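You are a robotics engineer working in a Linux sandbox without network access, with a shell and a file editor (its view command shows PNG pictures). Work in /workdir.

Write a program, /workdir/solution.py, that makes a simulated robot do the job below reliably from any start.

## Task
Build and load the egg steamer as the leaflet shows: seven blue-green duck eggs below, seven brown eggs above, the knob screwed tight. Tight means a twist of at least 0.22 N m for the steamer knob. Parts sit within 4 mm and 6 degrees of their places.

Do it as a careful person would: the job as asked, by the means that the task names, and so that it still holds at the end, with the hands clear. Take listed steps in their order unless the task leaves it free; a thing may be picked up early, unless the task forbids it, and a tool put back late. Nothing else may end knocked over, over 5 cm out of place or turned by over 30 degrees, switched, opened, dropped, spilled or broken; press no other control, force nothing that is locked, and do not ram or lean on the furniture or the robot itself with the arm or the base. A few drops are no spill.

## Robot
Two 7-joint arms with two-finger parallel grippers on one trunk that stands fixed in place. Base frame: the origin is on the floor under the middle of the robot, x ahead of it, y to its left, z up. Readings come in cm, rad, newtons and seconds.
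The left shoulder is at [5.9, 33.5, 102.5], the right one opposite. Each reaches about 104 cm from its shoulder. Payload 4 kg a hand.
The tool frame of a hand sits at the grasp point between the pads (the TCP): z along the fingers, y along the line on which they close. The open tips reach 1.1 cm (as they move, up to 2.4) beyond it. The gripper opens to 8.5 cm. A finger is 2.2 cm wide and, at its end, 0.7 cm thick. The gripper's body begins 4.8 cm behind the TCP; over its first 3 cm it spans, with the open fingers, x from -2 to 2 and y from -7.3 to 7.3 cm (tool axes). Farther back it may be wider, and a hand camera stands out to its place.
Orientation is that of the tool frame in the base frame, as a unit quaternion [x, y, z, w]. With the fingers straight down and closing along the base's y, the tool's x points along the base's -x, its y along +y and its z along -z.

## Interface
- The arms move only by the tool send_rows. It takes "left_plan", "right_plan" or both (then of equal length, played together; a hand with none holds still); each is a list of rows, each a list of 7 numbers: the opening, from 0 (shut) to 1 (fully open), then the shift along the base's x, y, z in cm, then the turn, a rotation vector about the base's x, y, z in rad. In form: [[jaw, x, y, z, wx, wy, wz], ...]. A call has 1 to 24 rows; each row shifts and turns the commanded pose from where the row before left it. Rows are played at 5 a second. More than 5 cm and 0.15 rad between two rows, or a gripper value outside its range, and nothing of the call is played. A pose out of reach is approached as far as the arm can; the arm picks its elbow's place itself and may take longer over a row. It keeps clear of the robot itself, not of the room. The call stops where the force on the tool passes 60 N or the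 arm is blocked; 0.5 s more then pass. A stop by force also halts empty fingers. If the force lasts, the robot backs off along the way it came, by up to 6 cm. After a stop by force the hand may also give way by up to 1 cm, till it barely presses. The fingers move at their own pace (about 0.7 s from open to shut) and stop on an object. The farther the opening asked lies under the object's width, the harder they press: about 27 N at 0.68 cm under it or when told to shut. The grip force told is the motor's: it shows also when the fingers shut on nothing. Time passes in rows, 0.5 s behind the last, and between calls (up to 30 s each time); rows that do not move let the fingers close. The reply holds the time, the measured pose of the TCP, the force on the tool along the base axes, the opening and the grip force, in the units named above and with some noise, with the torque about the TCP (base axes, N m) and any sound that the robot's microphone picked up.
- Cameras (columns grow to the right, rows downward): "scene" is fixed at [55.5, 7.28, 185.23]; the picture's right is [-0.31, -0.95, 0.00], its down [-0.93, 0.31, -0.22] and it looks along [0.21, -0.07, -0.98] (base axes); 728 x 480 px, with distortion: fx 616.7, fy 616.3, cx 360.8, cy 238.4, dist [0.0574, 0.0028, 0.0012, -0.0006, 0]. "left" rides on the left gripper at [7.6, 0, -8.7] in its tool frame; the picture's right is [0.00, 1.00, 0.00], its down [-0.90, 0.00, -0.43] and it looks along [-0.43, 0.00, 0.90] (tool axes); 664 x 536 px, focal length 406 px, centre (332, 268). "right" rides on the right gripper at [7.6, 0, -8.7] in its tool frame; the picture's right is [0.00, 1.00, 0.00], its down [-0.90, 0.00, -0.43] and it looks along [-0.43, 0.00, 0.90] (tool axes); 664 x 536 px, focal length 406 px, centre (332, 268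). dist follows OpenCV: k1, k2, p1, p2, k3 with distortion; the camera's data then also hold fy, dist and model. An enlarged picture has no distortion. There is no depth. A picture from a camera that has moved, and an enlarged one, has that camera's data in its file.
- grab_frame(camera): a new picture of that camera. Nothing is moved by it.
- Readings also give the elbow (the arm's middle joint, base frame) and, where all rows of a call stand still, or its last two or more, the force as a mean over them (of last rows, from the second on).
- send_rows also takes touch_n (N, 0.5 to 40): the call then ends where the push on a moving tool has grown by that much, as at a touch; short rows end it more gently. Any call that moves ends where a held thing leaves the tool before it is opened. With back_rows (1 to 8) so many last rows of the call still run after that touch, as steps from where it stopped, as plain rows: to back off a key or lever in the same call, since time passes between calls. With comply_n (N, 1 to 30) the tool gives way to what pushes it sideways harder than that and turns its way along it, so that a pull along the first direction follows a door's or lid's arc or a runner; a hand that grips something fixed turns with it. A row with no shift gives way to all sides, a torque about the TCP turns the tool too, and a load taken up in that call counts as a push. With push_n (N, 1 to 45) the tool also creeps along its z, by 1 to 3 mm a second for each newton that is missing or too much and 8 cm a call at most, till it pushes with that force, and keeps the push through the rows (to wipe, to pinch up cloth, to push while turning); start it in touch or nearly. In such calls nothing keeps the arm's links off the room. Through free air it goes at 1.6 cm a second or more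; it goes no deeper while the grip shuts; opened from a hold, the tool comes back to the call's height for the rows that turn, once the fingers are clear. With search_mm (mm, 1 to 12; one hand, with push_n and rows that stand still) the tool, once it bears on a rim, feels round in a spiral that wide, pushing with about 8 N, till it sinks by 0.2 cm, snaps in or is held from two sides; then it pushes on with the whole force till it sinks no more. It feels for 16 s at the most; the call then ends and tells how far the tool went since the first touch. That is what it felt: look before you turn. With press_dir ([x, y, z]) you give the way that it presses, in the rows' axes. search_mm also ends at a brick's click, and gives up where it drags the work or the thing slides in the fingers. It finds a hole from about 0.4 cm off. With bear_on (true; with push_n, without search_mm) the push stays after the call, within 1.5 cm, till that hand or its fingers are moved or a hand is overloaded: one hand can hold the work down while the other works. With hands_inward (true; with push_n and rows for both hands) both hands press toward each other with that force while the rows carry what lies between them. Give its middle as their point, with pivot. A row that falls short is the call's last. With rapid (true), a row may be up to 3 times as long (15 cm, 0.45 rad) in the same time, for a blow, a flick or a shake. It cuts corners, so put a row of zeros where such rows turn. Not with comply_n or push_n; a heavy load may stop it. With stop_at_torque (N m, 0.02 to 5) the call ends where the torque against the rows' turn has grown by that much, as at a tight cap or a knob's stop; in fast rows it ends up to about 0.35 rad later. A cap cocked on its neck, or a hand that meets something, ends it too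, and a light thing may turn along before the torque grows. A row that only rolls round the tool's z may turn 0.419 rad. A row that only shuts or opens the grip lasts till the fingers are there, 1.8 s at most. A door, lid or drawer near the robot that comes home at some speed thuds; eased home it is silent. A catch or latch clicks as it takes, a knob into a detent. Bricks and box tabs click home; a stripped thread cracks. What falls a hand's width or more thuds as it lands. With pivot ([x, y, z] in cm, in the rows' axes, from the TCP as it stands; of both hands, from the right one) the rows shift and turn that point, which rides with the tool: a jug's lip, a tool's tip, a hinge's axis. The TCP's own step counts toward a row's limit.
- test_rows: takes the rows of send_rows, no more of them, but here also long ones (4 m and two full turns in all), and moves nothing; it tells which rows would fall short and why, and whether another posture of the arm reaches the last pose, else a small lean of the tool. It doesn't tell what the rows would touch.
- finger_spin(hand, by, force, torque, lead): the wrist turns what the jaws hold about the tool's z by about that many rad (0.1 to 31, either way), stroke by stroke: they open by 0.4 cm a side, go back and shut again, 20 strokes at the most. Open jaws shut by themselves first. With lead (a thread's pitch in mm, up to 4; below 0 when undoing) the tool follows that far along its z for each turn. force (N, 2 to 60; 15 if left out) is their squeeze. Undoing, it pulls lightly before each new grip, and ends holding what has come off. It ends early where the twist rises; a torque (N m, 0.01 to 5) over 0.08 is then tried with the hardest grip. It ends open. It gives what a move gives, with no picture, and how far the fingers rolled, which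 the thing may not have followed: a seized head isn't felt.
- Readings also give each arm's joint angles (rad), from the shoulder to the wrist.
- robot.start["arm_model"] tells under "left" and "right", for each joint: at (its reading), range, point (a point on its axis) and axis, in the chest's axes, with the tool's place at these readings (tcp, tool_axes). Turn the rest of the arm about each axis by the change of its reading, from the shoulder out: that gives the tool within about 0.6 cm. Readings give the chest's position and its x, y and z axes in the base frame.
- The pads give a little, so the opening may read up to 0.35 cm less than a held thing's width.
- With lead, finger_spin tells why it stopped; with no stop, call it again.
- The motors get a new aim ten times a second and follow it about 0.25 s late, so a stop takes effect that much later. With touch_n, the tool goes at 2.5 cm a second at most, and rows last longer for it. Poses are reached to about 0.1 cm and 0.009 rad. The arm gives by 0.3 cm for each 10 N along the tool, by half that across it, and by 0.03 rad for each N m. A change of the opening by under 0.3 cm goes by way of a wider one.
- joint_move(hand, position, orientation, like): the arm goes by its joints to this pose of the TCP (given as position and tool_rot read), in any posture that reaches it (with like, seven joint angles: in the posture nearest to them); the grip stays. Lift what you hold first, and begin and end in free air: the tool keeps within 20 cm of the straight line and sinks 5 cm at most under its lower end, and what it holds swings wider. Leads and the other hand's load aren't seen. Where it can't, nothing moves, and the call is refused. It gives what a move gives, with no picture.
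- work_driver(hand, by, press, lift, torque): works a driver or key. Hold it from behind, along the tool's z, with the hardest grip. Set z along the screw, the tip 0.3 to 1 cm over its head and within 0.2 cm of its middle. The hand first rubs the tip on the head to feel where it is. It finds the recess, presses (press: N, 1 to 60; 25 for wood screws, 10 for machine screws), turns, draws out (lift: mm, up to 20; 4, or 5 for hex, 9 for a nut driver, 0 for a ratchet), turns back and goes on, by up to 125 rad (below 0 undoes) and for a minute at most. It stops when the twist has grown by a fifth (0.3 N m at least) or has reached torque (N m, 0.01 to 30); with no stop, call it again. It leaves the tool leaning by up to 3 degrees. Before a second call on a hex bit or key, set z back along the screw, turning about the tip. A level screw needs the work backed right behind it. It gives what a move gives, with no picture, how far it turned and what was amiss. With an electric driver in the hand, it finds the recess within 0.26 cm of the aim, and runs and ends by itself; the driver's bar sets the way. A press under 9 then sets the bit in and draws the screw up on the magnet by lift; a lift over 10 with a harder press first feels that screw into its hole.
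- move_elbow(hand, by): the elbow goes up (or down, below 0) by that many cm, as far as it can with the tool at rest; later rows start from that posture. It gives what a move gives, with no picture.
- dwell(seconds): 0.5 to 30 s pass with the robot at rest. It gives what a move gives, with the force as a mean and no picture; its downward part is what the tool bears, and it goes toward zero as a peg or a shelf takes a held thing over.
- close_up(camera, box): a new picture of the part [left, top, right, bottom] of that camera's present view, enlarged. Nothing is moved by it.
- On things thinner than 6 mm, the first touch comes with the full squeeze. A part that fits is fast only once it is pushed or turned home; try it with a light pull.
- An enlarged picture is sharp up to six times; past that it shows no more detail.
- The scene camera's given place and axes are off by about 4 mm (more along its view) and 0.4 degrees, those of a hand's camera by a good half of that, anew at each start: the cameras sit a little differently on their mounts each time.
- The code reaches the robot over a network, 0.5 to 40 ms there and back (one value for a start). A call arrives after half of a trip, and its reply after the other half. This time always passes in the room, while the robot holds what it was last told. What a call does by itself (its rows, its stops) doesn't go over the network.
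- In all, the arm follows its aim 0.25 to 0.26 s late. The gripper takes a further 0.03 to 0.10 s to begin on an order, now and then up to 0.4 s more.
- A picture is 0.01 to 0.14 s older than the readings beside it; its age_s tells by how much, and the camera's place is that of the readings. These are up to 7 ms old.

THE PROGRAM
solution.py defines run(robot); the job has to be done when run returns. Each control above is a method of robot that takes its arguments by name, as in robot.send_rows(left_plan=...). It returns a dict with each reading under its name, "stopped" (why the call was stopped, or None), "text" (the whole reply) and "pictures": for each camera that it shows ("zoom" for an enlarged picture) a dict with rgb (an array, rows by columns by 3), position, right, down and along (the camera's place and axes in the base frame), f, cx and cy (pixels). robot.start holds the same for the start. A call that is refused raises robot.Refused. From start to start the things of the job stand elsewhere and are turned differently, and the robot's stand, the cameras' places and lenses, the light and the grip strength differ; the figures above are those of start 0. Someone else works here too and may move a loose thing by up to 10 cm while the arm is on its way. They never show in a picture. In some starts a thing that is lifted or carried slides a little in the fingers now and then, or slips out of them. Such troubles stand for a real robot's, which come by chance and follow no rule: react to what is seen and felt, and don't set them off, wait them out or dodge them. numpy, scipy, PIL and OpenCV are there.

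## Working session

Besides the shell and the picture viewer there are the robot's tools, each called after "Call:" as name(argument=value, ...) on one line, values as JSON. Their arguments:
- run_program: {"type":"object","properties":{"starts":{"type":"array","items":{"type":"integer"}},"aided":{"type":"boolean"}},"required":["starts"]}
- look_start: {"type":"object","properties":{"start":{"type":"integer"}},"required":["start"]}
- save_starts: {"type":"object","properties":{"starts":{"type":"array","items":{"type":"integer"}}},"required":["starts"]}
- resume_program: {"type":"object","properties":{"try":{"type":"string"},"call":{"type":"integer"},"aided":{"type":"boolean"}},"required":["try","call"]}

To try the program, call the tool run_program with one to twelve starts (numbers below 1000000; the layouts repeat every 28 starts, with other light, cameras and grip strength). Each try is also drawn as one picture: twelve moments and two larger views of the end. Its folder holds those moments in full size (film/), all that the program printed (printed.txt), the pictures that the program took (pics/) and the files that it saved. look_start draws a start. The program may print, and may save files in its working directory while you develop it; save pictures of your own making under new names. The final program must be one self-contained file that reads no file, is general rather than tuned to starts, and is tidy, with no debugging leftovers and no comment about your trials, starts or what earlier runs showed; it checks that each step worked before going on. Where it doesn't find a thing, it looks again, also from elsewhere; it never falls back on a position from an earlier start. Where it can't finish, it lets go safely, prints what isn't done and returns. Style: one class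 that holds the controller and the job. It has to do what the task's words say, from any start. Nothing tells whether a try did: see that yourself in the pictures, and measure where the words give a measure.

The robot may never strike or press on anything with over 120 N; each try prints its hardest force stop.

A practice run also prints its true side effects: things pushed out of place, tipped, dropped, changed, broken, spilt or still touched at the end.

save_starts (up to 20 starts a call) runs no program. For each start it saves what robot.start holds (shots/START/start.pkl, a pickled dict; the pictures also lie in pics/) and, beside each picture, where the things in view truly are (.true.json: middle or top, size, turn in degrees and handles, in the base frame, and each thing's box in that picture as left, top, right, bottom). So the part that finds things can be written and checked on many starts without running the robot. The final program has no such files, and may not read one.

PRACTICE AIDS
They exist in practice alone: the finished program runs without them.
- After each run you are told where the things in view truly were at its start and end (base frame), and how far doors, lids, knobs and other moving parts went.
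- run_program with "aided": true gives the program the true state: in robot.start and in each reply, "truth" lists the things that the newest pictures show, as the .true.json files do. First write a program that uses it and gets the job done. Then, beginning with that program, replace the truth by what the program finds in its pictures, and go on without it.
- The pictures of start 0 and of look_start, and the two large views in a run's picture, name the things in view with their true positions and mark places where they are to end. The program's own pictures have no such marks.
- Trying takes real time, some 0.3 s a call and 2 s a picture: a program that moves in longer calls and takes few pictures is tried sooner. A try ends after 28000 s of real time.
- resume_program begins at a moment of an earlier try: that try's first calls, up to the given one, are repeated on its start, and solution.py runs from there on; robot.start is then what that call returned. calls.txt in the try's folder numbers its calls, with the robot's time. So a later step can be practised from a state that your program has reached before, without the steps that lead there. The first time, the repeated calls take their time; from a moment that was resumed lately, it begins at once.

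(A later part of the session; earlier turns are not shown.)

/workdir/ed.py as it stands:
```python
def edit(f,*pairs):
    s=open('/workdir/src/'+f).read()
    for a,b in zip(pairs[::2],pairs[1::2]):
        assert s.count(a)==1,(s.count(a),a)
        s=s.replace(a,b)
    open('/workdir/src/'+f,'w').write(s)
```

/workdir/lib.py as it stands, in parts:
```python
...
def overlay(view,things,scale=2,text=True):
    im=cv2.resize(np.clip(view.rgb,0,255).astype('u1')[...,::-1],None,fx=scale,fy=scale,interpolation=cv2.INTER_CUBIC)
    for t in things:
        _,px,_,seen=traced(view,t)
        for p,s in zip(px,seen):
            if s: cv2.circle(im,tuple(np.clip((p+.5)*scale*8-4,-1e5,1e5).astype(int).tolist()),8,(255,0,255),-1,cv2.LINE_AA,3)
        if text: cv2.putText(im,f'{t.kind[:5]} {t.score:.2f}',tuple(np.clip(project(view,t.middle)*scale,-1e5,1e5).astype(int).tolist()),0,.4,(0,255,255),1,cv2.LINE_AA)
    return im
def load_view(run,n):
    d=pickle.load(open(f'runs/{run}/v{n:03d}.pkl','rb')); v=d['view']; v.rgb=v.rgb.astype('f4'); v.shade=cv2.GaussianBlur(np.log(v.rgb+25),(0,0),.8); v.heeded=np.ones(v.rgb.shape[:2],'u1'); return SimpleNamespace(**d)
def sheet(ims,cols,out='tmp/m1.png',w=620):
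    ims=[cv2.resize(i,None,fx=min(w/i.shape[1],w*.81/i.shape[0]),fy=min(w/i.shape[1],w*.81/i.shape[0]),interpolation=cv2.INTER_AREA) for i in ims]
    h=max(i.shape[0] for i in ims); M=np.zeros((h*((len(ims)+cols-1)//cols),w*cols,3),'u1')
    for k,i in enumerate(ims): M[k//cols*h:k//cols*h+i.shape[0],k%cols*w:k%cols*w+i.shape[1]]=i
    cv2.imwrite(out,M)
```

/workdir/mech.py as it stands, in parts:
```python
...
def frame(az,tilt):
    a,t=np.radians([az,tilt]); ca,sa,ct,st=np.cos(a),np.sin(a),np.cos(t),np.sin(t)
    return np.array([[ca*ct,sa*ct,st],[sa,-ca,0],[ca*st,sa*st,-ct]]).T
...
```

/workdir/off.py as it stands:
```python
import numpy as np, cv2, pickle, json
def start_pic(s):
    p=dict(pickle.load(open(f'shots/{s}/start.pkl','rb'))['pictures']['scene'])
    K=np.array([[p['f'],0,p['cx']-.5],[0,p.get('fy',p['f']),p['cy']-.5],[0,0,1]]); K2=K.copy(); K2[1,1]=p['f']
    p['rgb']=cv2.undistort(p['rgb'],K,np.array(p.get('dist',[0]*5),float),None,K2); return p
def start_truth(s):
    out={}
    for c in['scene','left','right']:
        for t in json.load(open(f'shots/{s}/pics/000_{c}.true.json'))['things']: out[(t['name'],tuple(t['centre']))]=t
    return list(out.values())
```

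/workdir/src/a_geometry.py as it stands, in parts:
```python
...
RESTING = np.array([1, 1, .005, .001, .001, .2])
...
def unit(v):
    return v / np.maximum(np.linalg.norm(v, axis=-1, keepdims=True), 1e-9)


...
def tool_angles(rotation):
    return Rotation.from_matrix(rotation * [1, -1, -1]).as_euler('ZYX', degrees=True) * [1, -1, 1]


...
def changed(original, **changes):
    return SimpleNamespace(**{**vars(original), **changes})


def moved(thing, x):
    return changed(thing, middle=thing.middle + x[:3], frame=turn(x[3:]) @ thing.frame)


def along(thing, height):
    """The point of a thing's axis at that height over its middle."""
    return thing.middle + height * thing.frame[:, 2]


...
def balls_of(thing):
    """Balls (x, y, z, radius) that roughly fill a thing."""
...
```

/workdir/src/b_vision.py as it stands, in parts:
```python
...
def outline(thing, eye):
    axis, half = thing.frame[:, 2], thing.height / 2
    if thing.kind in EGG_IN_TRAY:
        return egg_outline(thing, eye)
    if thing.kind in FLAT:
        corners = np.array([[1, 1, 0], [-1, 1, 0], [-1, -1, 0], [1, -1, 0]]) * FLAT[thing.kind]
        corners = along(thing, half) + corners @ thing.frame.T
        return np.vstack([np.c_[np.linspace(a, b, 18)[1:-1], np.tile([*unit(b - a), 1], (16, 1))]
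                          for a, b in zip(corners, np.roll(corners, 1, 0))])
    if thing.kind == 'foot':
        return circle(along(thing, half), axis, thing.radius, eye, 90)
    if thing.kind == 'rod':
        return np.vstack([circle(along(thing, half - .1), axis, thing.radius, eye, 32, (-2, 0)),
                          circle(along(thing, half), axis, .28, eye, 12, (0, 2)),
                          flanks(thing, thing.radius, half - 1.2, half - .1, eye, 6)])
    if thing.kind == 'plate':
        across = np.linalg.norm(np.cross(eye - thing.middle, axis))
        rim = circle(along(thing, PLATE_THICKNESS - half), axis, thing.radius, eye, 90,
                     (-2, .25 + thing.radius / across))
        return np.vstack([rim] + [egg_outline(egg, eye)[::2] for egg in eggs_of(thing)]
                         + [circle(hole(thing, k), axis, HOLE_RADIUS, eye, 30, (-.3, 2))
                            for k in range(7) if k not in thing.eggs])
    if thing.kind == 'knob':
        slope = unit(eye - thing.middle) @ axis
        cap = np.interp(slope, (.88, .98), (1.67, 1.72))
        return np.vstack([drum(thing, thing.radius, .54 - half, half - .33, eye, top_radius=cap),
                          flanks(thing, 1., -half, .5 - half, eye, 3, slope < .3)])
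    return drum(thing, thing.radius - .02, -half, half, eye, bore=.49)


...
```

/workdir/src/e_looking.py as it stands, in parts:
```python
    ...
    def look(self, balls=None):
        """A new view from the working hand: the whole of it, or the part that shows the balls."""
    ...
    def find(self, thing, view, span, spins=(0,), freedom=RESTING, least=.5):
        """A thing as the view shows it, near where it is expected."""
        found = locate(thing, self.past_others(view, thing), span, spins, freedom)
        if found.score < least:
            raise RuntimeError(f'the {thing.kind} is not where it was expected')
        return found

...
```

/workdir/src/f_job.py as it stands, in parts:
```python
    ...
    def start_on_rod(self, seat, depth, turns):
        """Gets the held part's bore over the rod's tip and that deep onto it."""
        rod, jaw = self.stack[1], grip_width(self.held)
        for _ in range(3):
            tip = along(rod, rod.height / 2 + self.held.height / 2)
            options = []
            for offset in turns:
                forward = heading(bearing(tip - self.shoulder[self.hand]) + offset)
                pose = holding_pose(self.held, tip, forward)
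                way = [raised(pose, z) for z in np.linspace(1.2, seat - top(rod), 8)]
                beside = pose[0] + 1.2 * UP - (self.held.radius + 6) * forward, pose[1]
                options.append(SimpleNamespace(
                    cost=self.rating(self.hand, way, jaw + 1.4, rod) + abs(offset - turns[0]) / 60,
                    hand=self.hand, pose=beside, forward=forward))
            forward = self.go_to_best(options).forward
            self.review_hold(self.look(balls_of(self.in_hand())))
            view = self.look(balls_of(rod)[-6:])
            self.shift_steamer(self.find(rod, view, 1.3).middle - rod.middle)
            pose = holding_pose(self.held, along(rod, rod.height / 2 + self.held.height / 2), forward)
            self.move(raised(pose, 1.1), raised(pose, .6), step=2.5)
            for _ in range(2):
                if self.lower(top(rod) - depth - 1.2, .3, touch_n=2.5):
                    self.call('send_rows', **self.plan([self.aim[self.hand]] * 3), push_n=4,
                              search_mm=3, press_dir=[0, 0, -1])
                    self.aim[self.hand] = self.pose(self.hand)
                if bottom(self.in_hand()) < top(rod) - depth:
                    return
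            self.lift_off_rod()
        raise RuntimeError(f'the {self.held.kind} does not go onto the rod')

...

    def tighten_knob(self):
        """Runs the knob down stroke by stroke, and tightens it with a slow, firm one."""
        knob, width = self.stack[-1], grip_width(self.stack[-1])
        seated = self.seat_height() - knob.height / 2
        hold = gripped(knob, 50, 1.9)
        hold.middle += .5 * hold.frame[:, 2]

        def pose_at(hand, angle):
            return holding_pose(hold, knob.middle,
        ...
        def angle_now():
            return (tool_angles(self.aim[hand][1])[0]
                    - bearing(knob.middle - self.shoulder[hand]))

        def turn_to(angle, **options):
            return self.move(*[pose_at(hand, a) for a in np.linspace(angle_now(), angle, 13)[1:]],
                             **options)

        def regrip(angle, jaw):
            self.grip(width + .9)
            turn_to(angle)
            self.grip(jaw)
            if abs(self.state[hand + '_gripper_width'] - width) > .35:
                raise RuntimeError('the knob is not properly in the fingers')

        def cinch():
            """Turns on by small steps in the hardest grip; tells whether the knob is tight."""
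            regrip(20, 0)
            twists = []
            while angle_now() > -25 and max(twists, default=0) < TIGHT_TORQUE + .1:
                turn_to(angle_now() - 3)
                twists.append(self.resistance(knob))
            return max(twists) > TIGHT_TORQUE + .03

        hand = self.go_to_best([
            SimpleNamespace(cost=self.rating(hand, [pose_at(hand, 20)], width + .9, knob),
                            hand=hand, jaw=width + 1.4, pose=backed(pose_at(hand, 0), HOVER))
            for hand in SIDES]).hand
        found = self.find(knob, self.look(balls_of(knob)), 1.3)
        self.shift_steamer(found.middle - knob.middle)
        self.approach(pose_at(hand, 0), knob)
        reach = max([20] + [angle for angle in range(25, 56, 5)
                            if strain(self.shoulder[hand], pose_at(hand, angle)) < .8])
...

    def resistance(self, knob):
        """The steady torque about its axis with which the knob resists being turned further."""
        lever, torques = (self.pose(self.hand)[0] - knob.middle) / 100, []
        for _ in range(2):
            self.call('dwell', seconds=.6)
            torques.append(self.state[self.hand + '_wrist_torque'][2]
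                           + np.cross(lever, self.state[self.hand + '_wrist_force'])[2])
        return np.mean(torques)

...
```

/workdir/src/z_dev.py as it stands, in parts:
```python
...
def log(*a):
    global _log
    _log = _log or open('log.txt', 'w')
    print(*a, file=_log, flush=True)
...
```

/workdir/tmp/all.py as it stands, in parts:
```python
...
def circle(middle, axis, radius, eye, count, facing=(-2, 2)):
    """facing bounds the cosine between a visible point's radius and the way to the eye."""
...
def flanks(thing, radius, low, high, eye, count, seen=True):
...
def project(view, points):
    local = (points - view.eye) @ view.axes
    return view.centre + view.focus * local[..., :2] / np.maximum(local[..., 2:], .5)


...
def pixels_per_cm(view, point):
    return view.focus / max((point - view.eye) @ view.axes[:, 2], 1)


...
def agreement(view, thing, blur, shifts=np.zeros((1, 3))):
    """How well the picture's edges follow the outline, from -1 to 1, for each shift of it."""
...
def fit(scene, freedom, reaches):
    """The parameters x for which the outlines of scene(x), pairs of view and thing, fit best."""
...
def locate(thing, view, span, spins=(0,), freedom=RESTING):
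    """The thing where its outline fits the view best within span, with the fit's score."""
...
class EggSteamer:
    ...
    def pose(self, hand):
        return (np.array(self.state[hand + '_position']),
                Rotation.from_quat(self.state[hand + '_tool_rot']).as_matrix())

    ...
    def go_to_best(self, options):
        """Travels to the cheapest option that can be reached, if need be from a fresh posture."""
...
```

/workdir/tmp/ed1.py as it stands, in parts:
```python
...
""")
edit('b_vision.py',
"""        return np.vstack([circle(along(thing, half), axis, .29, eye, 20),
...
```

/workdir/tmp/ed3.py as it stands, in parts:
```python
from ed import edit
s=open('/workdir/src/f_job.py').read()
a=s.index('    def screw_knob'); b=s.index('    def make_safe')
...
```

Call:
run_program(starts=[64,66,68,60], aided=true)

```text
start 64: the program ran to its end; ended at 1432 s after 737 calls; force stops 0; side effects: none; picture: runs/027_start64/film.png
truly, at the start (base frame, cm): steamer foot middle [80.9, -5.8, 83.1], turned -85.0 degrees; short spacer middle [59.0, -6.6, 75.9], turned 32.0 degrees; duck egg middle [58.1, 25.8, 77.8], turned 9.0 degrees; duck egg middle [58.1, 19.6, 77.8], turned -9.0 degrees; duck egg middle [58.1, 13.4, 77.8], turned 9.0 degrees; duck egg middle [58.1, 7.2, 77.8], turned 24.0 degrees; duck egg middle [63.7, 22.7, 77.9], turned 6.0 degrees; duck egg middle [63.7, 16.5, 77.8], turned 180.0 degrees; duck egg middle [63.7, 10.3, 77.9], turned -6.0 degrees; egg plate middle [79.6, 21.7, 75.0], turned 7.0 degrees; long spacer middle [64.1, 33.1, 76.7], turned -16.0 degrees; hen egg middle [58.0, -30.7, 77.4], turned 92.0 degrees; hen egg middle [58.2, -36.9, 77.5], turned -41.0 degrees; hen egg middle [58.4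, -43.1, 77.5], turned 45.0 degrees; hen egg middle [58.7, -49.3, 77.4], turned -144.0 degrees; hen egg middle [63.7, -33.6, 77.5], turned 22.0 degrees
truly, at the end (base frame, cm): steamer foot middle [80.8, -5.8, 83.1], turned -85.0 degrees; short spacer middle [80.9, -5.9, 75.9], turned 86.0 degrees; duck egg middle [81.8, 0.9, 78.7], turned 124.0 degrees; duck egg middle [87.1, -8.3, 78.7], turned 46.0 degrees; duck egg middle [82.9, -12.3, 78.8], turned -164.0 degrees; duck egg middle [86.6, -2.4, 78.7], turned 30.0 degrees; duck egg middle [77.0, -11.5, 78.7], turned -140.0 degrees; duck egg middle [74.1, -6.4, 78.7], turned 173.0 degrees; duck egg middle [76.1, -0.9, 78.7], turned 43.0 degrees; egg plate middle [80.8, -5.8, 78.0], turned -85.0 degrees; long spacer middle [80.9, -5.8, 81.7], turned 157.0 degrees; hen egg middle [77.0, -11.4, 85.8], turned -127.0 degrees; hen egg middle [87.2, -8.2, 85.8], turned 65.0 degrees; hen egg middle [86.7, -2.4, 85.9], turned 76.0 degrees; hen egg middle [82.8, -12.3, 85.8], turned -49.0 degrees; hen egg middle [81.8, 1.0, 85.8], turned 120.0 degrees
Setback: the rod is not where it was expected.
Setback: the left hand did not get where it was sent.
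The steamer is built.

start 66: the program ran to its end; ended at 1196 s after 623 calls; force stops 0; side effects: none; picture: runs/027_start66/film.png
truly, at the start (base frame, cm): steamer foot middle [79.8, -5.6, 83.1], turned -94.0 degrees; short spacer middle [65.4, 4.0, 75.1], turned 50.0 degrees; duck egg middle [55.6, 34.8, 77.8], turned 10.0 degrees; duck egg middle [55.8, 28.6, 77.8], turned -8.0 degrees; duck egg middle [55.9, 22.4, 77.8], turned 10.0 degrees; duck egg middle [56.0, 16.2, 77.8], turned 25.0 degrees; duck egg middle [61.3, 31.8, 77.9], turned 8.0 degrees; duck egg middle [61.4, 25.6, 77.8], turned -179.0 degrees; duck egg middle [61.5, 19.4, 77.9], turned -5.0 degrees; egg plate middle [79.5, 28.8, 75.0], turned -79.0 degrees; long spacer middle [54.5, 9.9, 76.7], turned -17.0 degrees; hen egg middle [62.5, -23.7, 77.4], turned 82.0 degrees; hen egg middle [61.7, -29.8, 77.5], turned -51.0 degrees; hen egg middle [60.9, -36.0, 77.5], turned 35.0 degrees; hen egg middle [60.0, -42.1, 77.4], turned -154.0 degrees; hen egg middle [67.7, -27.5, 77.5], turned 12.0 degrees
truly, at the end (base frame, cm): steamer foot middle [79.7, -5.6, 83.1], turned -94.0 degrees; short spacer middle [79.8, -5.6, 75.9], turned 111.0 degrees; duck egg middle [80.6, 1.0, 78.8], turned 84.0 degrees; duck egg middle [76.0, -11.3, 78.8], turned -110.0 degrees; duck egg middle [86.0, -8.1, 78.7], turned 41.0 degrees; duck egg middle [85.6, -2.2, 78.7], turned 180.0 degrees; duck egg middle [72.9, -6.2, 78.7], turned -56.0 degrees; duck egg middle [75.0, -0.7, 78.7], turned 59.0 degrees; duck egg middle [81.8, -12.1, 78.7], turned -97.0 degrees; egg plate middle [79.7, -5.6, 78.0], turned -136.0 degrees; long spacer middle [79.8, -5.6, 81.7], turned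 146.0 degrees; hen egg middle [81.8, -12.0, 85.8], turned 160.0 degrees; hen egg middle [85.6, -2.1, 85.8], turned 92.0 degrees; hen egg middle [86.1, -7.9, 85.8], turned -72.0 degrees; hen egg middle [76.0, -11.2, 85.8], turned -61.0 degrees; hen egg middle [72.9, -6.2, 85.8], turned -179.0 degrees
The steamer is built.

start 68: the program ran to its end; ended at 1184 s after 638 calls; force stops 0; side effects: none; picture: runs/027_start68/film.png
truly, at the start (base frame, cm): steamer foot middle [74.1, 7.3, 83.1], turned -89.0 degrees; short spacer middle [54.5, -8.8, 75.1], turned 33.0 degrees; duck egg middle [58.1, 40.8, 77.8], turned 9.0 degrees; duck egg middle [58.1, 34.6, 77.8], turned -9.0 degrees; duck egg middle [58.1, 28.4, 77.8], turned 9.0 degrees; duck egg middle [58.1, 22.2, 77.8], turned 24.0 degrees; duck egg middle [63.7, 37.7, 77.9], turned 6.0 degrees; duck egg middle [63.7, 31.5, 77.8], turned 180.0 degrees; duck egg middle [63.7, 25.3, 77.9], turned -6.0 degrees; egg plate middle [79.5, 29.5, 75.0], turned -90.0 degrees; long spacer middle [51.3, 11.5, 76.7], turned 110.0 degrees; hen egg middle [59.0, -16.1, 77.4], turned 92.0 degrees; hen egg middle [59.2, -22.3, 77.5], turned -41.0 degrees; hen egg middle [59.4, -28.5, 77.5], turned 45.0 degrees; hen egg middle [59.6, -34.7, 77.4], turned -144.0 degrees; hen egg middle [64.7, -19.0, 77.5], turned 22.0 degrees
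truly, at the end (base frame, cm): steamer foot middle [74.1, 7.3, 83.1], turned -89.0 degrees; short spacer middle [74.2, 7.3, 75.9], turned 103.0 degrees; duck egg middle [74.3, 14.1, 78.7], turned -87.0 degrees; duck egg middle [80.7, 5.6, 78.7], turned -6.0 degrees; duck egg middle [76.8, 1.1, 78.8], turned -68.0 degrees; duck egg middle [79.5, 11.4, 78.7], turned -152.0 degrees; duck egg middle [71.0, 1.3, 78.7], turned -110.0 degrees; duck egg middle [67.4, 5.9, 78.7], turned -164.0 degrees; duck egg middle [68.9, 11.7, 78.7], turned -134.0 degrees; egg plate middle [74.1, 7.3, 78.0], turned 179.0 degrees; long spacer middle [74.2, 7.3, 81.7], turned 14.0 degrees; hen egg middle [80.7, 5.5, 85.8], turned -47.0 degrees; hen egg middle [79.7, 11.3, 85.8], turned 63.0 degrees; hen egg middle [74.5, 14.0, 85.8], turned 95.0 degrees; hen egg middle [76.9, 1.0, 85.8], turned 30.0 degrees; hen egg middle [71.0, 1.3, 85.8], turned 178.0 degrees
The steamer is built.

start 60: the program ran to its end; ended at 1210 s after 674 calls; force stops 0; side effects: none; picture: runs/027_start60/film.png
truly, at the start (base frame, cm): steamer foot middle [76.3, 8.9, 83.1], turned -94.0 degrees; short spacer middle [61.0, 6.1, 75.9], turned -43.0 degrees; duck egg middle [57.7, 45.9, 77.8], turned 9.0 degrees; duck egg middle [57.7, 39.7, 77.8], turned -9.0 degrees; duck egg middle [57.7, 33.5, 77.8], turned 9.0 degrees; duck egg middle [57.7, 27.3, 77.8], turned 24.0 degrees; duck egg middle [63.3, 42.8, 77.9], turned 6.0 degrees; duck egg middle [63.3, 36.6, 77.8], turned 180.0 degrees; duck egg middle [63.3, 30.4, 77.9], turned -6.0 degrees; egg plate middle [82.7, 33.7, 75.0], turned -72.0 degrees; long spacer middle [53.1, 15.9, 74.9], turned -88.0 degrees; hen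 egg middle [60.5, -7.9, 77.4], turned 88.0 degrees; hen egg middle [60.3, -14.1, 77.5], turned -45.0 degrees; hen egg middle [60.1, -20.3, 77.5], turned 41.0 degrees; hen egg middle [59.9, -26.5, 77.4], turned -148.0 degrees; hen egg middle [66.0, -11.2, 77.5], turned 18.0 degrees
truly, at the end (base frame, cm): steamer foot middle [76.4, 8.9, 83.1], turned -94.0 degrees; duck egg middle [81.5, 13.2, 78.8], turned 148.0 degrees; duck egg middle [79.5, 2.9, 78.7], turned -111.0 degrees; duck egg middle [83.0, 7.6, 78.7], turned -86.0 degrees; duck egg middle [76.1, 15.6, 78.8], turned 96.0 degrees; duck egg middle [70.9, 12.9, 78.7], turned 156.0 degrees; duck egg middle [69.8, 7.1, 78.7], turned -106.0 degrees; duck egg middle [73.6, 2.6, 78.7], turned 28.0 degrees; egg plate middle [76.3, 8.8, 78.0], turned -127.0 degrees; long spacer middle [76.4, 8.8, 81.7], turned 8.0 degrees; hen egg middle [83.0, 7.4, 85.8], turned 141.0 degrees; hen egg middle [76.3, 15.6, 85.8], turned 2.0 degrees; hen egg middle [81.6, 13.1, 85.8], turned -91.0 degrees; hen egg middle [79.4, 2.7, 85.8], turned -119.0 degrees; hen egg middle [73.5, 2.6, 85.8], turned 121.0 degrees; hen egg middle [69.8, 7.2, 85.8], turned -150.0 degrees
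The steamer is built.
```

```bash
cd /workdir; ./tr 027_start64 9 3 250; for d in runs/027_*; do echo $d $(grep -h "resist" $d/log.txt | awk '{printf "%s ",$2}'); done; grep -h "find rod" runs/027_*/log.txt | awk '{printf "%s ",$4}'
```

```text
 find long spacer score 0.79 at [64.2 33.05 76.75] d [ 0.05 -0.02 0. ] turn [ 0. -0. -3.99]
 t=525.7 r n=15 [63.17 32.08 79.21] [48. 52. 0.] F[-0.1, 0.6, 0.2] T[0.0, 0.0, -0.07] w3.51 q[ 0.9 1.2 0.1 1.1 0.5 -0.1 -0.5] e[ 31. -4. 119.] touch_n: 4 
 t=527.4 r n=1 [63.17 32.08 79.24] [49. 52. 0.] F[-0.1, -0.1, 0.3] T[0.0, -0.03, -0.02] w1.77 q[ 0.9 1.2 0.1 1.1 0.5 -0.1 -0.5] e[ 31. -4. 119.] 
 t=528.9 r n=5 [63.17 32.15 82.28] [48. 52. 0.] F[0.5, 0.0, -0.5] T[-0.01, -0.01, 0.0] w1.77 q[ 0.9 1.1 0. 1.1 0.5 -0. -0.5] e[ 31. -5. 121.] 
 t=532.9 r n=14 [72.84 -8.77 98.67] [20. 52. 0.] F[0.4, 0.0, -0.3] T[-0.01, 0.01, -0.01] w1.77 q[ 0.4 0.6 0. 1.7 0.4 -0. -0.4] e[ 27. -26. 138.] 
 settled 0.03 cm 0.16 deg
 view 47
 hold long spacer [-1.1 0. 2.64] score 0.81 -> d [0.02 0.04 0.1 ] turn [ 0.26 -0.36 0.34]
 view 48
TROUBLE RuntimeError: the rod is not where it was expected last fit rod [80.38 -6.04 83.12] 0.49 [do_job, do_step, thread, start_on_rod, find]
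 t=537.1 r n=6 [ 72.92 -8.62 102.77] [20. 52. 0.] F[0.9, -0.3, 0.5] T[0.01, 0.0, 0.01] w1.77 q[ 0.3 0.5 -0.1 1.6 0.4 0.1 -0.4] e[ 26. -28. 139.] 
 t=541.6 r n=15 [63.25 32.15 82.19] [48. 52. 0.] F[0.1, -0.8, 0.1] T[0.03, 0.0, -0.02] w1.77 q[ 0.9 1.1 0. 1.1 0.4 -0. -0.4] e[ 31. -5. 121.] 
 t=544.8 r n=13 [63.29 32.01 79.23] [49. 52. -0.] F[-0.4, -0.2, 0.7] T[0.02, -0.03, 0.01] w1.77 q[ 0.9 1.2 0. 1.1 0.4 -0.1 -0.4] e[ 32. -4. 119.] touch_n: 3 
--
 settled 0.03 cm 0.20 deg
 view 89
 hold knob [-0.52 0. 1.66] score 0.94 -> d [0.15 0.01 0.12] turn [-0.06 0.04 -0.04]
 view 90
 find rod score 0.96 at [80.81 -5.84 83.13] d [-0.09 0.02 0. ] turn [-0. 0. 0.]
 t=1071.8 l n=6 [80.11 -5.79 95.7 ] [-8. 32. 0.] F[-0.1, -0.2, 0.1] T[0.01, 0.0, -0.04] w3.55 q[ 0.4 1.1 -0.7 0.5 -2.2 -1.1 2.5] e[ 41. 18. 121.] 
 t=1073.6 l n=10 [80.18 -5.77 94.56] [-8. 32. 0.] F[2.2, -1.2, 0.6] T[0.04, 0.01, -0.05] w3.51 q[ 0.4 1.1 -0.7 0.5 -2.2 -1.1 2.4] e[ 41. 18. 120.] touch_n: 2.5 [STOP 6 e ]
 t=1090.7 l n=3 [80.19 -5.76 94.54] [-9. 32. 0.] F[-4.5, 4.9, 2.3] T[-0.07, 0.0, 0.03] w3.51 q[ 0.4 1.1 -0.7 0.5 -2.2 -1.1 2.5] e[ 41. 19. 120.] push_n: 4, search_mm: 3, press_dir: [0, 0, -1] [the left tool went since the first touch: [0.01, 0.01, -0
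 t=1092.9 l n=10 [80.36 -5.46 94.55] [-40. 32. 1.] F[-6.6, 6.3, 3.1] T[0.01, 0.08, 0.03] w3.51 q[ 0.2 1.3 -1.4 0.6 -1.8 -1.2 3.1] e[ 46. 26. 115.] stop_at_torque: 0.13 [left hand out of reach, approached as far as the arm can: row 6 (row 6: joint 7 a
TROUBLE RuntimeError: the left hand did not get where it was sent last fit rod [80.81 -5.84 83.13] 0.96 [do_job, do_step, start_knob, move]
 t=1094.3 l n=1 [80.35 -5.45 94.53] [-40. 32. 0.] F[-0.8, 1.1, 0.7] T[-0.01, 0.01, -0.02] w4.37 q[ 0.2 1.3 -1.4 0.6 -1.8 -1.2 3.1] e[ 46. 27. 115.] 
 t=1096.0 l n=6 [78.84 -4.52 97.72] [-41. 32. 1.] F[0.0, -1.5, -0.5] T[-0.02, 0.0, 0.02] w4.37 q[ 0.1 1.2 -1.5 0.7 -1.8 -1.2 3. ] e[ 45. 28. 117.] 
 t=1097.8 move_ l n=0 [78.8 -4.52 97.71] [-41. 32. 1.] F[0.2, -0.5, 0.0] T[-0.02, -0.03, -0.01] w4.37 q[ 0.2 1.2 -1.2 0.7 -2. -1.1 3.1] e[ 44. 28. 119.] hand: left, by: 25 [left hand out of reach, approached as far as the arm can: row 1]
runs/027_start60 0.073 0.104 0.126 0.164 0.139 0.193 0.231 0.249 0.252 0.325
runs/027_start64 0.086 0.069 0.058 0.039 0.190 0.119 0.210 0.217 0.278 0.282 0.145 0.294 0.023 0.018 0.015 0.083
runs/027_start66 0.189 0.118 0.154 0.236 0.358
runs/027_start68 0.089 0.099 0.121 0.129 0.177 0.205 0.213 0.246 0.361
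0.74 0.69 0.80 0.59 0.76 0.64 0.76 0.68 0.69 0.81 0.75 0.96 0.80 0.66 0.73 0.55 0.80 0.72 0.73 0.66 0.60 0.72 0.80 0.82 
```

```bash
cd /workdir && grep -v "^    S \|^    T \|close_up" runs/027_start64/log.txt | awk '/^STEP tight/{on=1} on' | grep -B6 -A200 -m1 resist | sed "s/send_ //; s/ e\[[^]]*\]//; s/  */ /g; s/[{}']//g" | grep -v dwell | cut -c1-190 | head -44; cat > tmp/t_r.py <<'EOF'
from lib import *
import sys
ims=[]
for a in sys.argv[1:]:
    run,n=a.split(':'); d=load_view(run,int(n)); rod=d.stack[1]; v=d.view
    f=locate(rod,v,1.3); print(a,f.middle-rod.middle,f.score, agreement(v,rod,.035))
    im=overlay(v,[f],3,False); c=(project(v,along(rod,8.6))*3).astype(int); r=int(3*1.8*pixels_per_cm(v,along(rod,9)))
    ims.append(np.pad(im,((r,r),(r,r),(0,0)))[c[1]:c[1]+2*r,c[0]:c[0]+2*r])
sheet(ims,4,w=480)
EOF
for d in runs/027_*; do grep -B1 "find rod score 0.[56]" $d/log.txt | grep view | awk -v r=${d#runs/} '{printf "%s:%s ",r,$2}'; done > tmp/rods; ./py tmp/t_r.py 027_start64:48 $(cut -d' ' -f1-7 tmp/rods)
```

```text
 t=1366.2 r n=1 [80.63 -5.68 93. ] [-35. 50. 0.] F[-0.3, 0.2, 1.3] T[-0.04, -0.01, -0.03] w4.47 g0.0 q[ 0.9 1.2 1. 0.7 -0.1 1. -1.2] 
 t=1370.1 r n=12 [80.57 -6.07 92.91] [40. 50. -0.] F[-1.1, 0.3, 0.1] T[-0.02, -0.02, -0.01] w4.47 g0.1 q[-0.1 1. -0.7 1.3 0.3 0.2 0.4] 
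 t=1371.8 r n=1 [80.48 -6.12 92.91] [41. 50. -0.] F[-1.7, 0.7, 0.2] T[0.03, -0.08, -0.03] w3.55 g38.1 q[-0.1 1. -0.7 1.3 0.3 0.2 0.4] 
 t=1372.7 r n=2 [80.47 -6.11 92.91] [38. 50. -0.] F[-0.1, 3.5, 0.2] T[0.05, -0.06, 0.12] w3.55 g38.0 q[-0.1 0.9 -0.6 1.3 0.3 0.2 0.3] 
 resist 0.086
 t=1375.9 r n=2 [80.46 -6.09 92.91] [35. 50. -1.] F[-1.9, 2.3, 0.5] T[-0.05, -0.05, 0.25] w3.55 g37.6 q[-0. 0.9 -0.5 1.3 0.2 0.1 0.2] 
 resist 0.069
 t=1379.1 r n=2 [80.45 -6.07 92.91] [32. 50. -0.] F[0.0, 2.4, -0.6] T[-0.05, -0.01, 0.27] w3.55 g37.5 q[ 0. 0.9 -0.4 1.4 0.2 0.1 0.2] 
 resist 0.058
 t=1382.3 r n=2 [80.44 -6.03 92.91] [29. 50. -0.] F[0.0, 2.4, -0.5] T[-0.08, -0.04, 0.28] w3.55 g38.1 q[ 0.1 0.8 -0.3 1.4 0.2 0.1 0.1] 
 resist 0.039
 t=1385.5 r n=2 [80.44 -6.01 92.91] [26. 50. -0.] F[-2.3, -0.6, 0.9] T[0.06, 0.02, 0.36] w3.55 g38.1 q[ 0.2 0.8 -0.2 1.4 0.1 0.1 0.1] 
 resist 0.190
 t=1389.4 r n=2 [80.43 -5.99 92.92] [23. 50. -0.] F[0.6, 0.2, -1.0] T[-0.16, -0.02, 0.21] w3.55 g37.5 q[ 0.3 0.8 -0.1 1.4 0.1 0.1 -0. ] 
 resist 0.119
 t=1392.6 r n=2 [80.42 -5.98 92.91] [20. 50. -0.] F[-1.0, -1.2, -3.9] T[0.07, -0.02, 0.33] w3.55 g37.7 q[ 0.3 0.8 -0. 1.4 0.1 0.1 -0.1] 
 resist 0.210
 t=1395.8 r n=2 [80.41 -5.95 92.91] [17. 50. -0.] F[-0.8, -2.6, -4.2] T[0.09, 0.08, 0.51] w3.55 g38.3 q[ 0.4 0.8 0.1 1.4 0. 0.1 -0.1] 
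 resist 0.217
 t=1399.0 r n=2 [80.45 -5.92 92.93] [14. 50. -0.] F[0.3, -1.3, -4.0] T[-0.04, 0.04, 0.52] w3.55 g37.9 q[ 0.5 0.8 0.2 1.4 0. 0.1 -0.2] 
 resist 0.278
 t=1402.2 r n=2 [80.44 -5.9 92.94] [11. 50. -0.] F[1.8, -3.4, -3.7] T[0.05, 0.05, 0.42] w3.55 g37.7 q[ 0.6 0.8 0.3 1.4 -0. 0.1 -0.2] 
 resist 0.282
 t=1405.3 r n=2 [80.45 -5.87 92.96] [ 8. 50. -0.] F[2.4, -2.5, -2.8] T[0.01, 0.01, 0.39] w3.55 g37.6 q[ 0.7 0.8 0.4 1.4 -0.1 0.1 -0.3] 
 resist 0.145
 t=1408.5 r n=2 [80.47 -5.86 92.96] [ 5. 50. -0.] F[0.2, -3.0, -2.8] T[0.06, 0.05, 0.31] w3.55 g37.8 q[ 0.7 0.9 0.5 1.4 -0.1 0.2 -0.4] 
 resist 0.294
 t=1411.7 r n=2 [80.49 -5.84 92.97] [ 2. 50. -0.] F[1.4, -2.5, -0.2] T[-0.1, -0.01, 0.3] w3.55 g37.9 q[ 0.8 0.9 0.6 1.3 -0.1 0.2 -0.4] 
 resist 0.023
 t=1414.9 r n=2 [80.5 -5.82 92.99] [-1. 50. 0.] F[1.7, -2.7, 0.0] T[0.05, 0.05, 0.24] w3.55 g37.8 q[ 0.8 0.9 0.6 1.3 -0.1 0.2 -0.5] 
 resist 0.018
 t=1418.1 r n=2 [80.54 -5.78 92.98] [-4. 50. 0.] F[1.8, -2.6, 0.5] T[-0.05, 0.04, 0.17] w3.52 g37.5 q[ 0.9 0.9 0.7 1.3 -0.2 0.3 -0.6] 
 resist 0.015
 t=1421.3 r n=2 [80.5 -5.76 93. ] [-8. 50. 0.] F[2.1, -3.2, 0.0] T[0.1, -0.01, 0.1] w3.52 g37.9 q[ 0.9 1. 0.8 1.3 -0.2 0.4 -0.6] 
 resist 0.083
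 t=1425.2 r n=1 [80.41 -5.63 92.96] [-8. 50. 0.] F[-0.7, -0.2, 0.5] T[0.0, 0.04, -0.01] w4.94 g0.1 q[ 0.9 1. 0.8 1.3 -0.2 0.4 -0.6] 
 t=1427.0 r n=6 [75.79 -5.11 98.34] [-8. 50. 0.] F[-0.6, -0.2, 0.1] T[-0.01, -0.01, 0.03] w4.94 g0.0 q[ 1. 0.9 0.8 1.4 -0.1 0.4 -0.6] 
 t=1427.0 grab_frame scene
 t=1431.4 r n=16 [ 38.03 -42.9 97.79] [0. 0. 0.] F[0.8, 0.1, -0.5] T[0.03, -0.01, 0.02] w4.94 g0.1 q[ 0.2 0.2 0.6 2. -0.1 1.1 0.4] 
END
 t=1431.4 grab_frame scene
027_start64:48 [-0.44 -0.15 -0.  ] 0.49133262398080374 [0.53]
027_start60:25 [ 0.07 -0.01 -0.  ] 0.6881539110627053 [0.38]
027_start60:52 [ 0.05 -0.02 -0.  ] 0.591141235941569 [0.4]
027_start60:80 [0.05 0.   0.  ] 0.6399115014757197 [0.51]
027_start64:24 [ 0.03 -0.01 -0.  ] 0.675703643969567 [0.64]
027_start64:59 [ 0.08  0.06 -0.  ] 0.686741599213207 [0.41]
027_start66:24 [ 0.03  0.03 -0.  ] 0.6591800333145804 [0.55]
027_start66:51 [0.02 0.03 0.  ] 0.5457567121265811 [0.49]
```

View /workdir/tmp/m1.png

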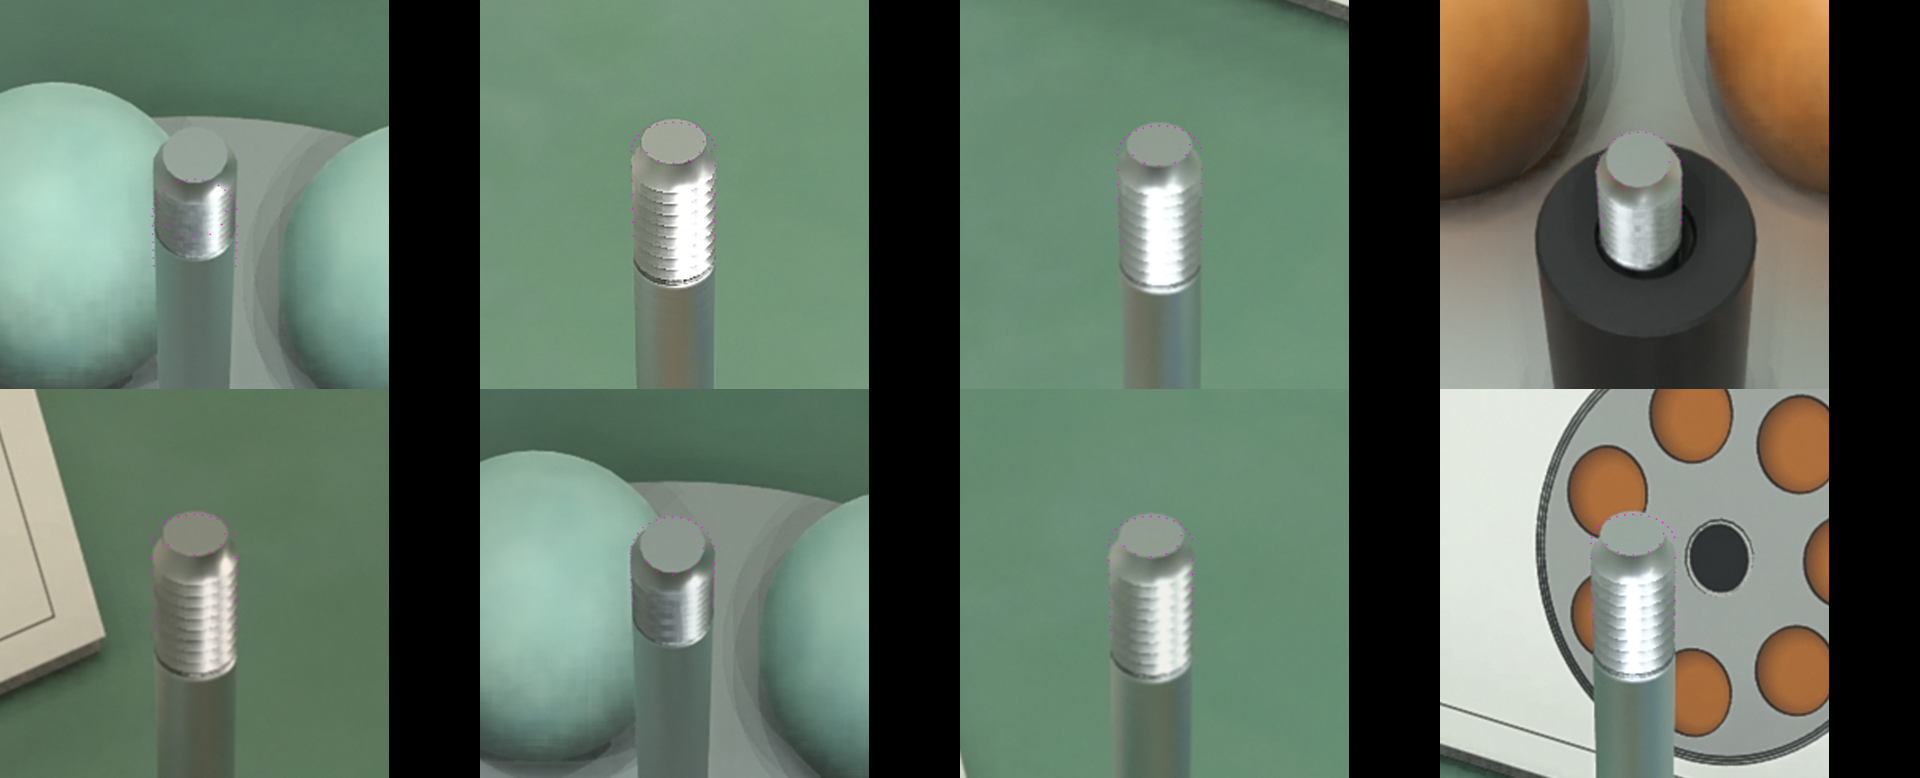

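```bash
cd /workdir && ls; grep -il "crack" runs/*/log.txt | head; grep -h -o -i "\(heard\|sound\)[^']*" runs/02[27]*/log.txt | sort | uniq -c | head; ls runs/027_start64/state_2*; cat > tmp/t_r2.py <<'EOF'
from lib import *
import lib,sys
P=dict(tr=.3,tz=0.,cz=-.25,sz=-1.45)
_o=lib.outline
def outl(thing,eye):
    if thing.kind!='rod' or not hasattr(thing,'q'): return _o(thing,eye)
    q=thing.q; axis=thing.frame[:,2]; half=thing.height/2
    return np.vstack([circle(along(thing,half+q['tz']),axis,q['tr'],eye,32),circle(along(thing,half+q['cz']),axis,.39,eye,32,(-.6,0)),circle(along(thing,half+q['sz']),axis,.39,eye,32,(.3,2)),flanks(thing,.39,half-1.4,half-.3,eye,6)])
lib.outline=outl
keys=list(P); R=[]
for run in sorted(glob.glob('runs/027_*')):
    n=0
    for l in open(run+'/log.txt'):
        if l.startswith('  view'): n=int(l.split()[1])
        if l.startswith('    find rod'):
            d=load_view(run[5:],n); v=d.view; k=locate(d.stack[1],v,.3)
            sc=lambda x:[(v,changed(moved(k,x[:6]),q={a:P[a]+b for a,b in zip(keys,x[6:])}))]
            x=fit(sc,np.r_[RESTING,.05,.001,.1,.2],[.12,.1,.07,.05,.04])
            print(run[-2:],n,len(d.stack),x[:2],np.array([P[a]+b for a,b in zip(keys,x[6:])]),agreement(*sc(x)[0],.035),round(k.score,2),np.degrees(np.arccos(unit(v.eye-along(k,9))[2])).round())
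EOF
./py tmp/t_r2.py
```

```text
e1.py
e2.py
e3.py
e4.py
e5.py
ed.py
lg
lib.py
lib0.py
meas.py
mech.py
mk
mont.py
off.py
pics
py
res
runs
shots
solution.py
src
src_022
start0
sv
t1.py
tmp
tr
vis0.py
vis1.py
runs/027_start64/state_20_590.pkl
runs/027_start64/state_2_143.pkl
60 22 2 [ 0.03 -0.01] [ 0.3  -0.   -0.24 -1.35] [0.79] 0.74 34.0
60 25 3 [ 0.01 -0.01] [ 0.3  -0.   -0.24 -1.35] [0.83] 0.69 51.0
60 49 4 [ 0.03 -0.01] [ 0.3  -0.   -0.24 -1.35] [0.82] 0.8 32.0
60 52 5 [0.01 0.01] [ 0.3  -0.   -0.23 -1.36] [0.69] 0.59 52.0
60 77 6 [0.03 0.02] [ 0.3  -0.   -0.23 -1.36] [0.84] 0.76 33.0
60 80 7 [0.01 0.04] [ 0.3  -0.   -0.23 -1.37] [0.87] 0.64 32.0
64 21 2 [ 0.03 -0.01] [ 0.3  -0.   -0.25 -1.34] [0.75] 0.76 35.0
64 24 3 [ 0.01 -0.01] [ 0.3  -0.   -0.23 -1.35] [0.78] 0.68 51.0
64 59 4 [0.04 0.02] [ 0.3  -0.   -0.24 -1.37] [0.74] 0.69 29.0
64 62 5 [0.01 0.01] [ 0.29 -0.   -0.24 -1.36] [0.75] 0.81 51.0
64 87 6 [0.04 0.02] [ 0.3  -0.   -0.24 -1.38] [0.79] 0.75 32.0
64 90 7 [ 0.05 -0.01] [ 0.3  -0.   -0.23 -1.39] [0.97] 0.96 23.0
66 21 2 [0.03 0.02] [ 0.3  -0.   -0.24 -1.37] [0.76] 0.8 35.0
66 24 3 [ 0.01 -0.01] [ 0.3  -0.   -0.23 -1.35] [0.77] 0.66 51.0
66 48 4 [0.04 0.02] [ 0.3  -0.   -0.24 -1.36] [0.76] 0.73 30.0
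66 51 5 [0.01 0.01] [ 0.3  -0.   -0.24 -1.36] [0.63] 0.54 51.0
66 76 6 [ 0.03 -0.02] [ 0.3  -0.   -0.24 -1.36] [0.86] 0.8 33.0
66 79 7 [0.04 0.01] [ 0.3  -0.   -0.23 -1.35] [0.89] 0.73 31.0
68 21 2 [ 0.04 -0.01] [ 0.3  -0.   -0.24 -1.35] [0.8] 0.73 33.0
68 24 3 [ 0.01 -0.  ] [ 0.3  -0.   -0.24 -1.35] [0.77] 0.66 52.0
68 48 4 [0.03 0.02] [ 0.3  -0.   -0.24 -1.37] [0.63] 0.61 31.0
68 51 5 [ 0. -0.] [ 0.3  -0.   -0.24 -1.36] [0.64] 0.72 51.0
68 76 6 [ 0.04 -0.01] [ 0.3  -0.   -0.24 -1.35] [0.8] 0.8 33.0
68 79 7 [0.05 0.01] [ 0.3  -0.   -0.23 -1.35] [0.88] 0.82 31.0
```

```bash
cd /workdir && cat > tmp/e1.py <<'EOF'
from ed import edit
edit('b_vision.py','''        return np.vstack([circle(along(thing, half - .1), axis, thing.radius, eye, 32, (-2, 0)),
                          circle(along(thing, half), axis, .28, eye, 12, (0, 2)),
                          flanks(thing, thing.radius, half - 1.2, half - .1, eye, 6)])
''','''        return np.vstack([circle(along(thing, half), axis, .3, eye, 32),
                          circle(along(thing, half - 1.36), axis, thing.radius, eye, 32, (.3, 2)),
                          flanks(thing, thing.radius, half - 1.4, half - .25, eye, 8)])
''')
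EOF
./py tmp/e1.py; cat > tmp/t_r3.py <<'EOF'
from lib import *
for run in sorted(glob.glob('runs/02[27]_*')):
    L=open(run+'/log.txt').read().split('\n'); out=[]
    for l in L:
        if l.startswith('  view'): n=int(l.split()[1])
        if l.startswith('    find rod') or 'the rod is not' in l:
            d=load_view(run[5:],n); k=locate(d.stack[1],d.view,1.3); out.append(f"{k.score:.2f}/{np.linalg.norm(k.middle-d.stack[1].middle):.2f}")
    print(run[5:],*out)
EOF
./py tmp/t_r3.py; cat res; ls runs/027_start64/state_*| tail -30 | tr '\n' ' '; grep "^STEP" runs/027_start64/log.txt | tail -4; grep "^STEP" runs/027_start60/log.txt | tail -2
```

```text
022_start60 0.83/0.11 0.86/0.08 0.76/0.07 0.72/0.03 0.82/0.07 0.88/0.09
022_start64 0.81/0.03 0.81/0.04 0.74/0.18 0.74/0.05 0.78/0.08 0.89/0.07
022_start65 0.72/0.09 0.77/0.01 0.71/0.06 0.49/0.04 0.75/0.08 0.90/0.06
022_start66
022_start67 0.85/0.08 0.86/0.06 0.80/0.07 0.74/0.03 0.86/0.12 0.92/0.02
022_start68
022_start69 0.77/0.06 0.78/0.09 0.75/0.05 0.61/0.11 0.83/0.02 0.88/0.07
022_start85 0.75/0.95 0.82/0.07 0.76/0.10 0.68/0.09 0.82/0.05 0.89/0.04
022_start86 0.76/0.09 0.79/0.06 0.75/0.05 0.74/0.02 0.84/0.05 0.94/0.01
022_start95 0.84/0.85 0.82/0.06 0.84/0.04 0.68/0.09 0.86/0.11 0.86/0.03
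027_start60 0.82/0.12 0.85/0.09 0.78/0.05 0.71/0.06 0.84/0.05 0.86/0.07
027_start64 0.78/0.14 0.80/0.04 0.70/0.14 0.74/0.14 0.73/0.04 0.78/0.06 0.98/0.05
027_start66 0.75/0.11 0.79/0.05 0.77/0.06 0.64/0.05 0.86/0.07 0.89/0.04
027_start68 0.78/0.11 0.75/0.05 0.62/0.07 0.64/0.06 0.81/0.02 0.86/0.07
#!/bin/bash
# res state.pkl [python statements] : build solution.py that resumes from that state
cd /workdir; python3 - "$@" <<'P' > tmp/resume.py
import sys,base64,zlib
print('RESUME =',base64.b64encode(zlib.compress(open(sys.argv[1],'rb').read())))
for a in sys.argv[2:]: print(a)
P
./mk tmp/resume.py
runs/027_start64/state_0_100.pkl runs/027_start64/state_10_371.pkl runs/027_start64/state_11_391.pkl runs/027_start64/state_12_410.pkl runs/027_start64/state_13_429.pkl runs/027_start64/state_14_448.pkl runs/027_start64/state_15_467.pkl runs/027_start64/state_16_486.pkl runs/027_start64/state_17_505.pkl runs/027_start64/state_18_534.pkl runs/027_start64/state_19_556.pkl runs/027_start64/state_1_123.pkl runs/027_start64/state_20_590.pkl runs/027_start64/state_2_143.pkl runs/027_start64/state_3_162.pkl runs/027_start64/state_4_181.pkl runs/027_start64/state_5_200.pkl runs/027_start64/state_6_219.pkl runs/027_start64/state_7_238.pkl runs/027_start64/state_8_257.pkl runs/027_start64/state_9_278.pkl runs/027_start64/state_9_348.pkl STEP hen egg 17 t=951.2 wall=1149 call=505
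STEP sleeve 18 t=1003.9 wall=1208 call=534
STEP knob 19 t=1048.0 wall=1286 call=556
STEP tightening 20 t=1151.0 wall=1448 call=590
STEP knob 19 t=902.4 wall=1115 call=515
STEP tightening 20 t=940.7 wall=1169 call=537
```

```bash
cd /workdir && cat > tmp/e1.py <<'EOF'
from ed import edit
edit('f_job.py','self.find(rod, view, 1.3).middle','self.find(rod, view, 1.3, least=.4).middle')
EOF
./py tmp/e1.py; python3 - <<'EOF'
import textwrap
s=open('/workdir/src/f_job.py').read()
a=s.index('    def tighten_knob'); b=s.index('    def resistance')
f=s[a:b]
i=f.index('            regrip(20, 0)'); j=f.index('        hand = self.go_to_best([')
f=f[:i]+'''            def probe(steps, by, tag):
                for k in range(steps):
                    turn_to(angle_now() + by)
                    lever = (self.pose(hand)[0] - knob.middle) / 100
                    t = self.state[hand + '_wrist_torque'][2] + np.cross(lever, self.state[hand + '_wrist_force'])[2]
                    self.look(balls_of(knob))
                    log(f'PROBE {tag} {self.nv} {tool_angles(self.pose(hand)[1])[0]:.1f} {t:.2f} {self.state[hand + "_wrist_torque"][2]:.2f} w {self.state[hand + "_gripper_width"]}')
            regrip(20, 0); probe(1, 0.01, 'a')
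            probe(14, -3, 'a')
            regrip(10, 0); probe(1, 0.01, 'b')
            probe(6, -3, 'b')
            regrip(-20, 0); probe(1, 0.01, 'c')
            probe(14, 3, 'c')
            raise SystemExit

'''+f[j:]
open('/workdir/tmp/x_probe.py','w').write(textwrap.dedent(f)+'\nEggSteamer.tighten_knob = tighten_knob\n')
EOF
./res runs/027_start64/state_20_590.pkl; ./mk tmp/resume.py tmp/x_probe.py
```

```text
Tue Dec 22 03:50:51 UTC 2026
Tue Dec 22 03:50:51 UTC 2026
```

Call:
resume_program(try="027_start64", call=590, aided=true)

```text
start 64: the program crashed; ended at 1430 s after 206 calls; force stops 0; side effects: er hen0 on the floor; er hen3 on the floor; er knob is still touched; picture: runs/028_start64/film.png
truly, at the start (base frame, cm): steamer foot middle [80.9, -5.8, 83.1], turned -85.0 degrees; short spacer middle [59.0, -6.6, 75.9], turned 32.0 degrees; duck egg middle [58.1, 25.8, 77.8], turned 9.0 degrees; duck egg middle [58.1, 19.6, 77.8], turned -9.0 degrees; duck egg middle [58.1, 13.4, 77.8], turned 9.0 degrees; duck egg middle [58.1, 7.2, 77.8], turned 24.0 degrees; duck egg middle [63.7, 22.7, 77.9], turned 6.0 degrees; duck egg middle [63.7, 16.5, 77.8], turned 180.0 degrees; duck egg middle [63.7, 10.3, 77.9], turned -6.0 degrees; egg plate middle [79.6, 21.7, 75.0], turned 7.0 degrees; long spacer middle [64.1, 33.1, 76.7], turned -16.0 degrees; hen egg middle [58.0, -30.7, 77.4], turned 92.0 degrees; hen egg middle [58.2, -36.9, 77.5], turned -41.0 degrees; hen egg middle [58.4, -43.1, 77.5], turned 45.0 degrees; hen egg middle [58.7, -49.3, 77.4], turned -144.0 degrees; hen egg middle [63.7, -33.6, 77.5], turned 22.0 degrees
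truly, at the end (base frame, cm): steamer foot middle [80.9, -5.9, 83.1], turned -85.0 degrees; short spacer middle [80.8, -5.9, 75.9], turned 22.0 degrees; duck egg middle [58.1, 25.8, 77.9], turned -104.0 degrees; duck egg middle [58.1, 19.6, 77.8], turned 70.0 degrees; duck egg middle [58.1, 13.4, 77.8], turned 1.0 degrees; duck egg middle [58.1, 7.2, 77.9], turned 19.0 degrees; duck egg middle [63.7, 22.7, 77.9], turned -24.0 degrees; duck egg middle [63.7, 16.5, 77.8], turned 177.0 degrees; duck egg middle [63.7, 10.3, 77.9], turned -27.0 degrees; egg plate middle [79.6, 21.7, 75.0], turned 7.0 degrees; long spacer middle [80.9, -5.8, 79.7], turned -44.0 degrees; hen egg middle [72.6, 13.6, 76.2], turned -135.0 degrees; hen egg middle [76.3, -0.6, 84.0], turned -150.0 degrees; hen egg middle [22.4, 15.7, 2.1], turned 56.0 degrees; hen egg middle [59.9, 1.7, 76.1], turned -143.0 degrees; hen egg middle [65.8, 1.7, 76.1], turned 156.0 degrees
stopped for development
Traceback (most recent call last):
  File "solution.py", line 1628, in run
    c = project(make_view(robot.start['pictures']['scene']), t.middle); job.call('close_up', camera='scene', box=[int(v) for v in (*(c - 25), *(c + 25))]); show_truth(job, ('knob', 'hen', 'sleeve', 'plate'))
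                          ~~~~~~~~~~~~~~~~~~~~~~~^^^^^^^^^
KeyError: 'scene'
```

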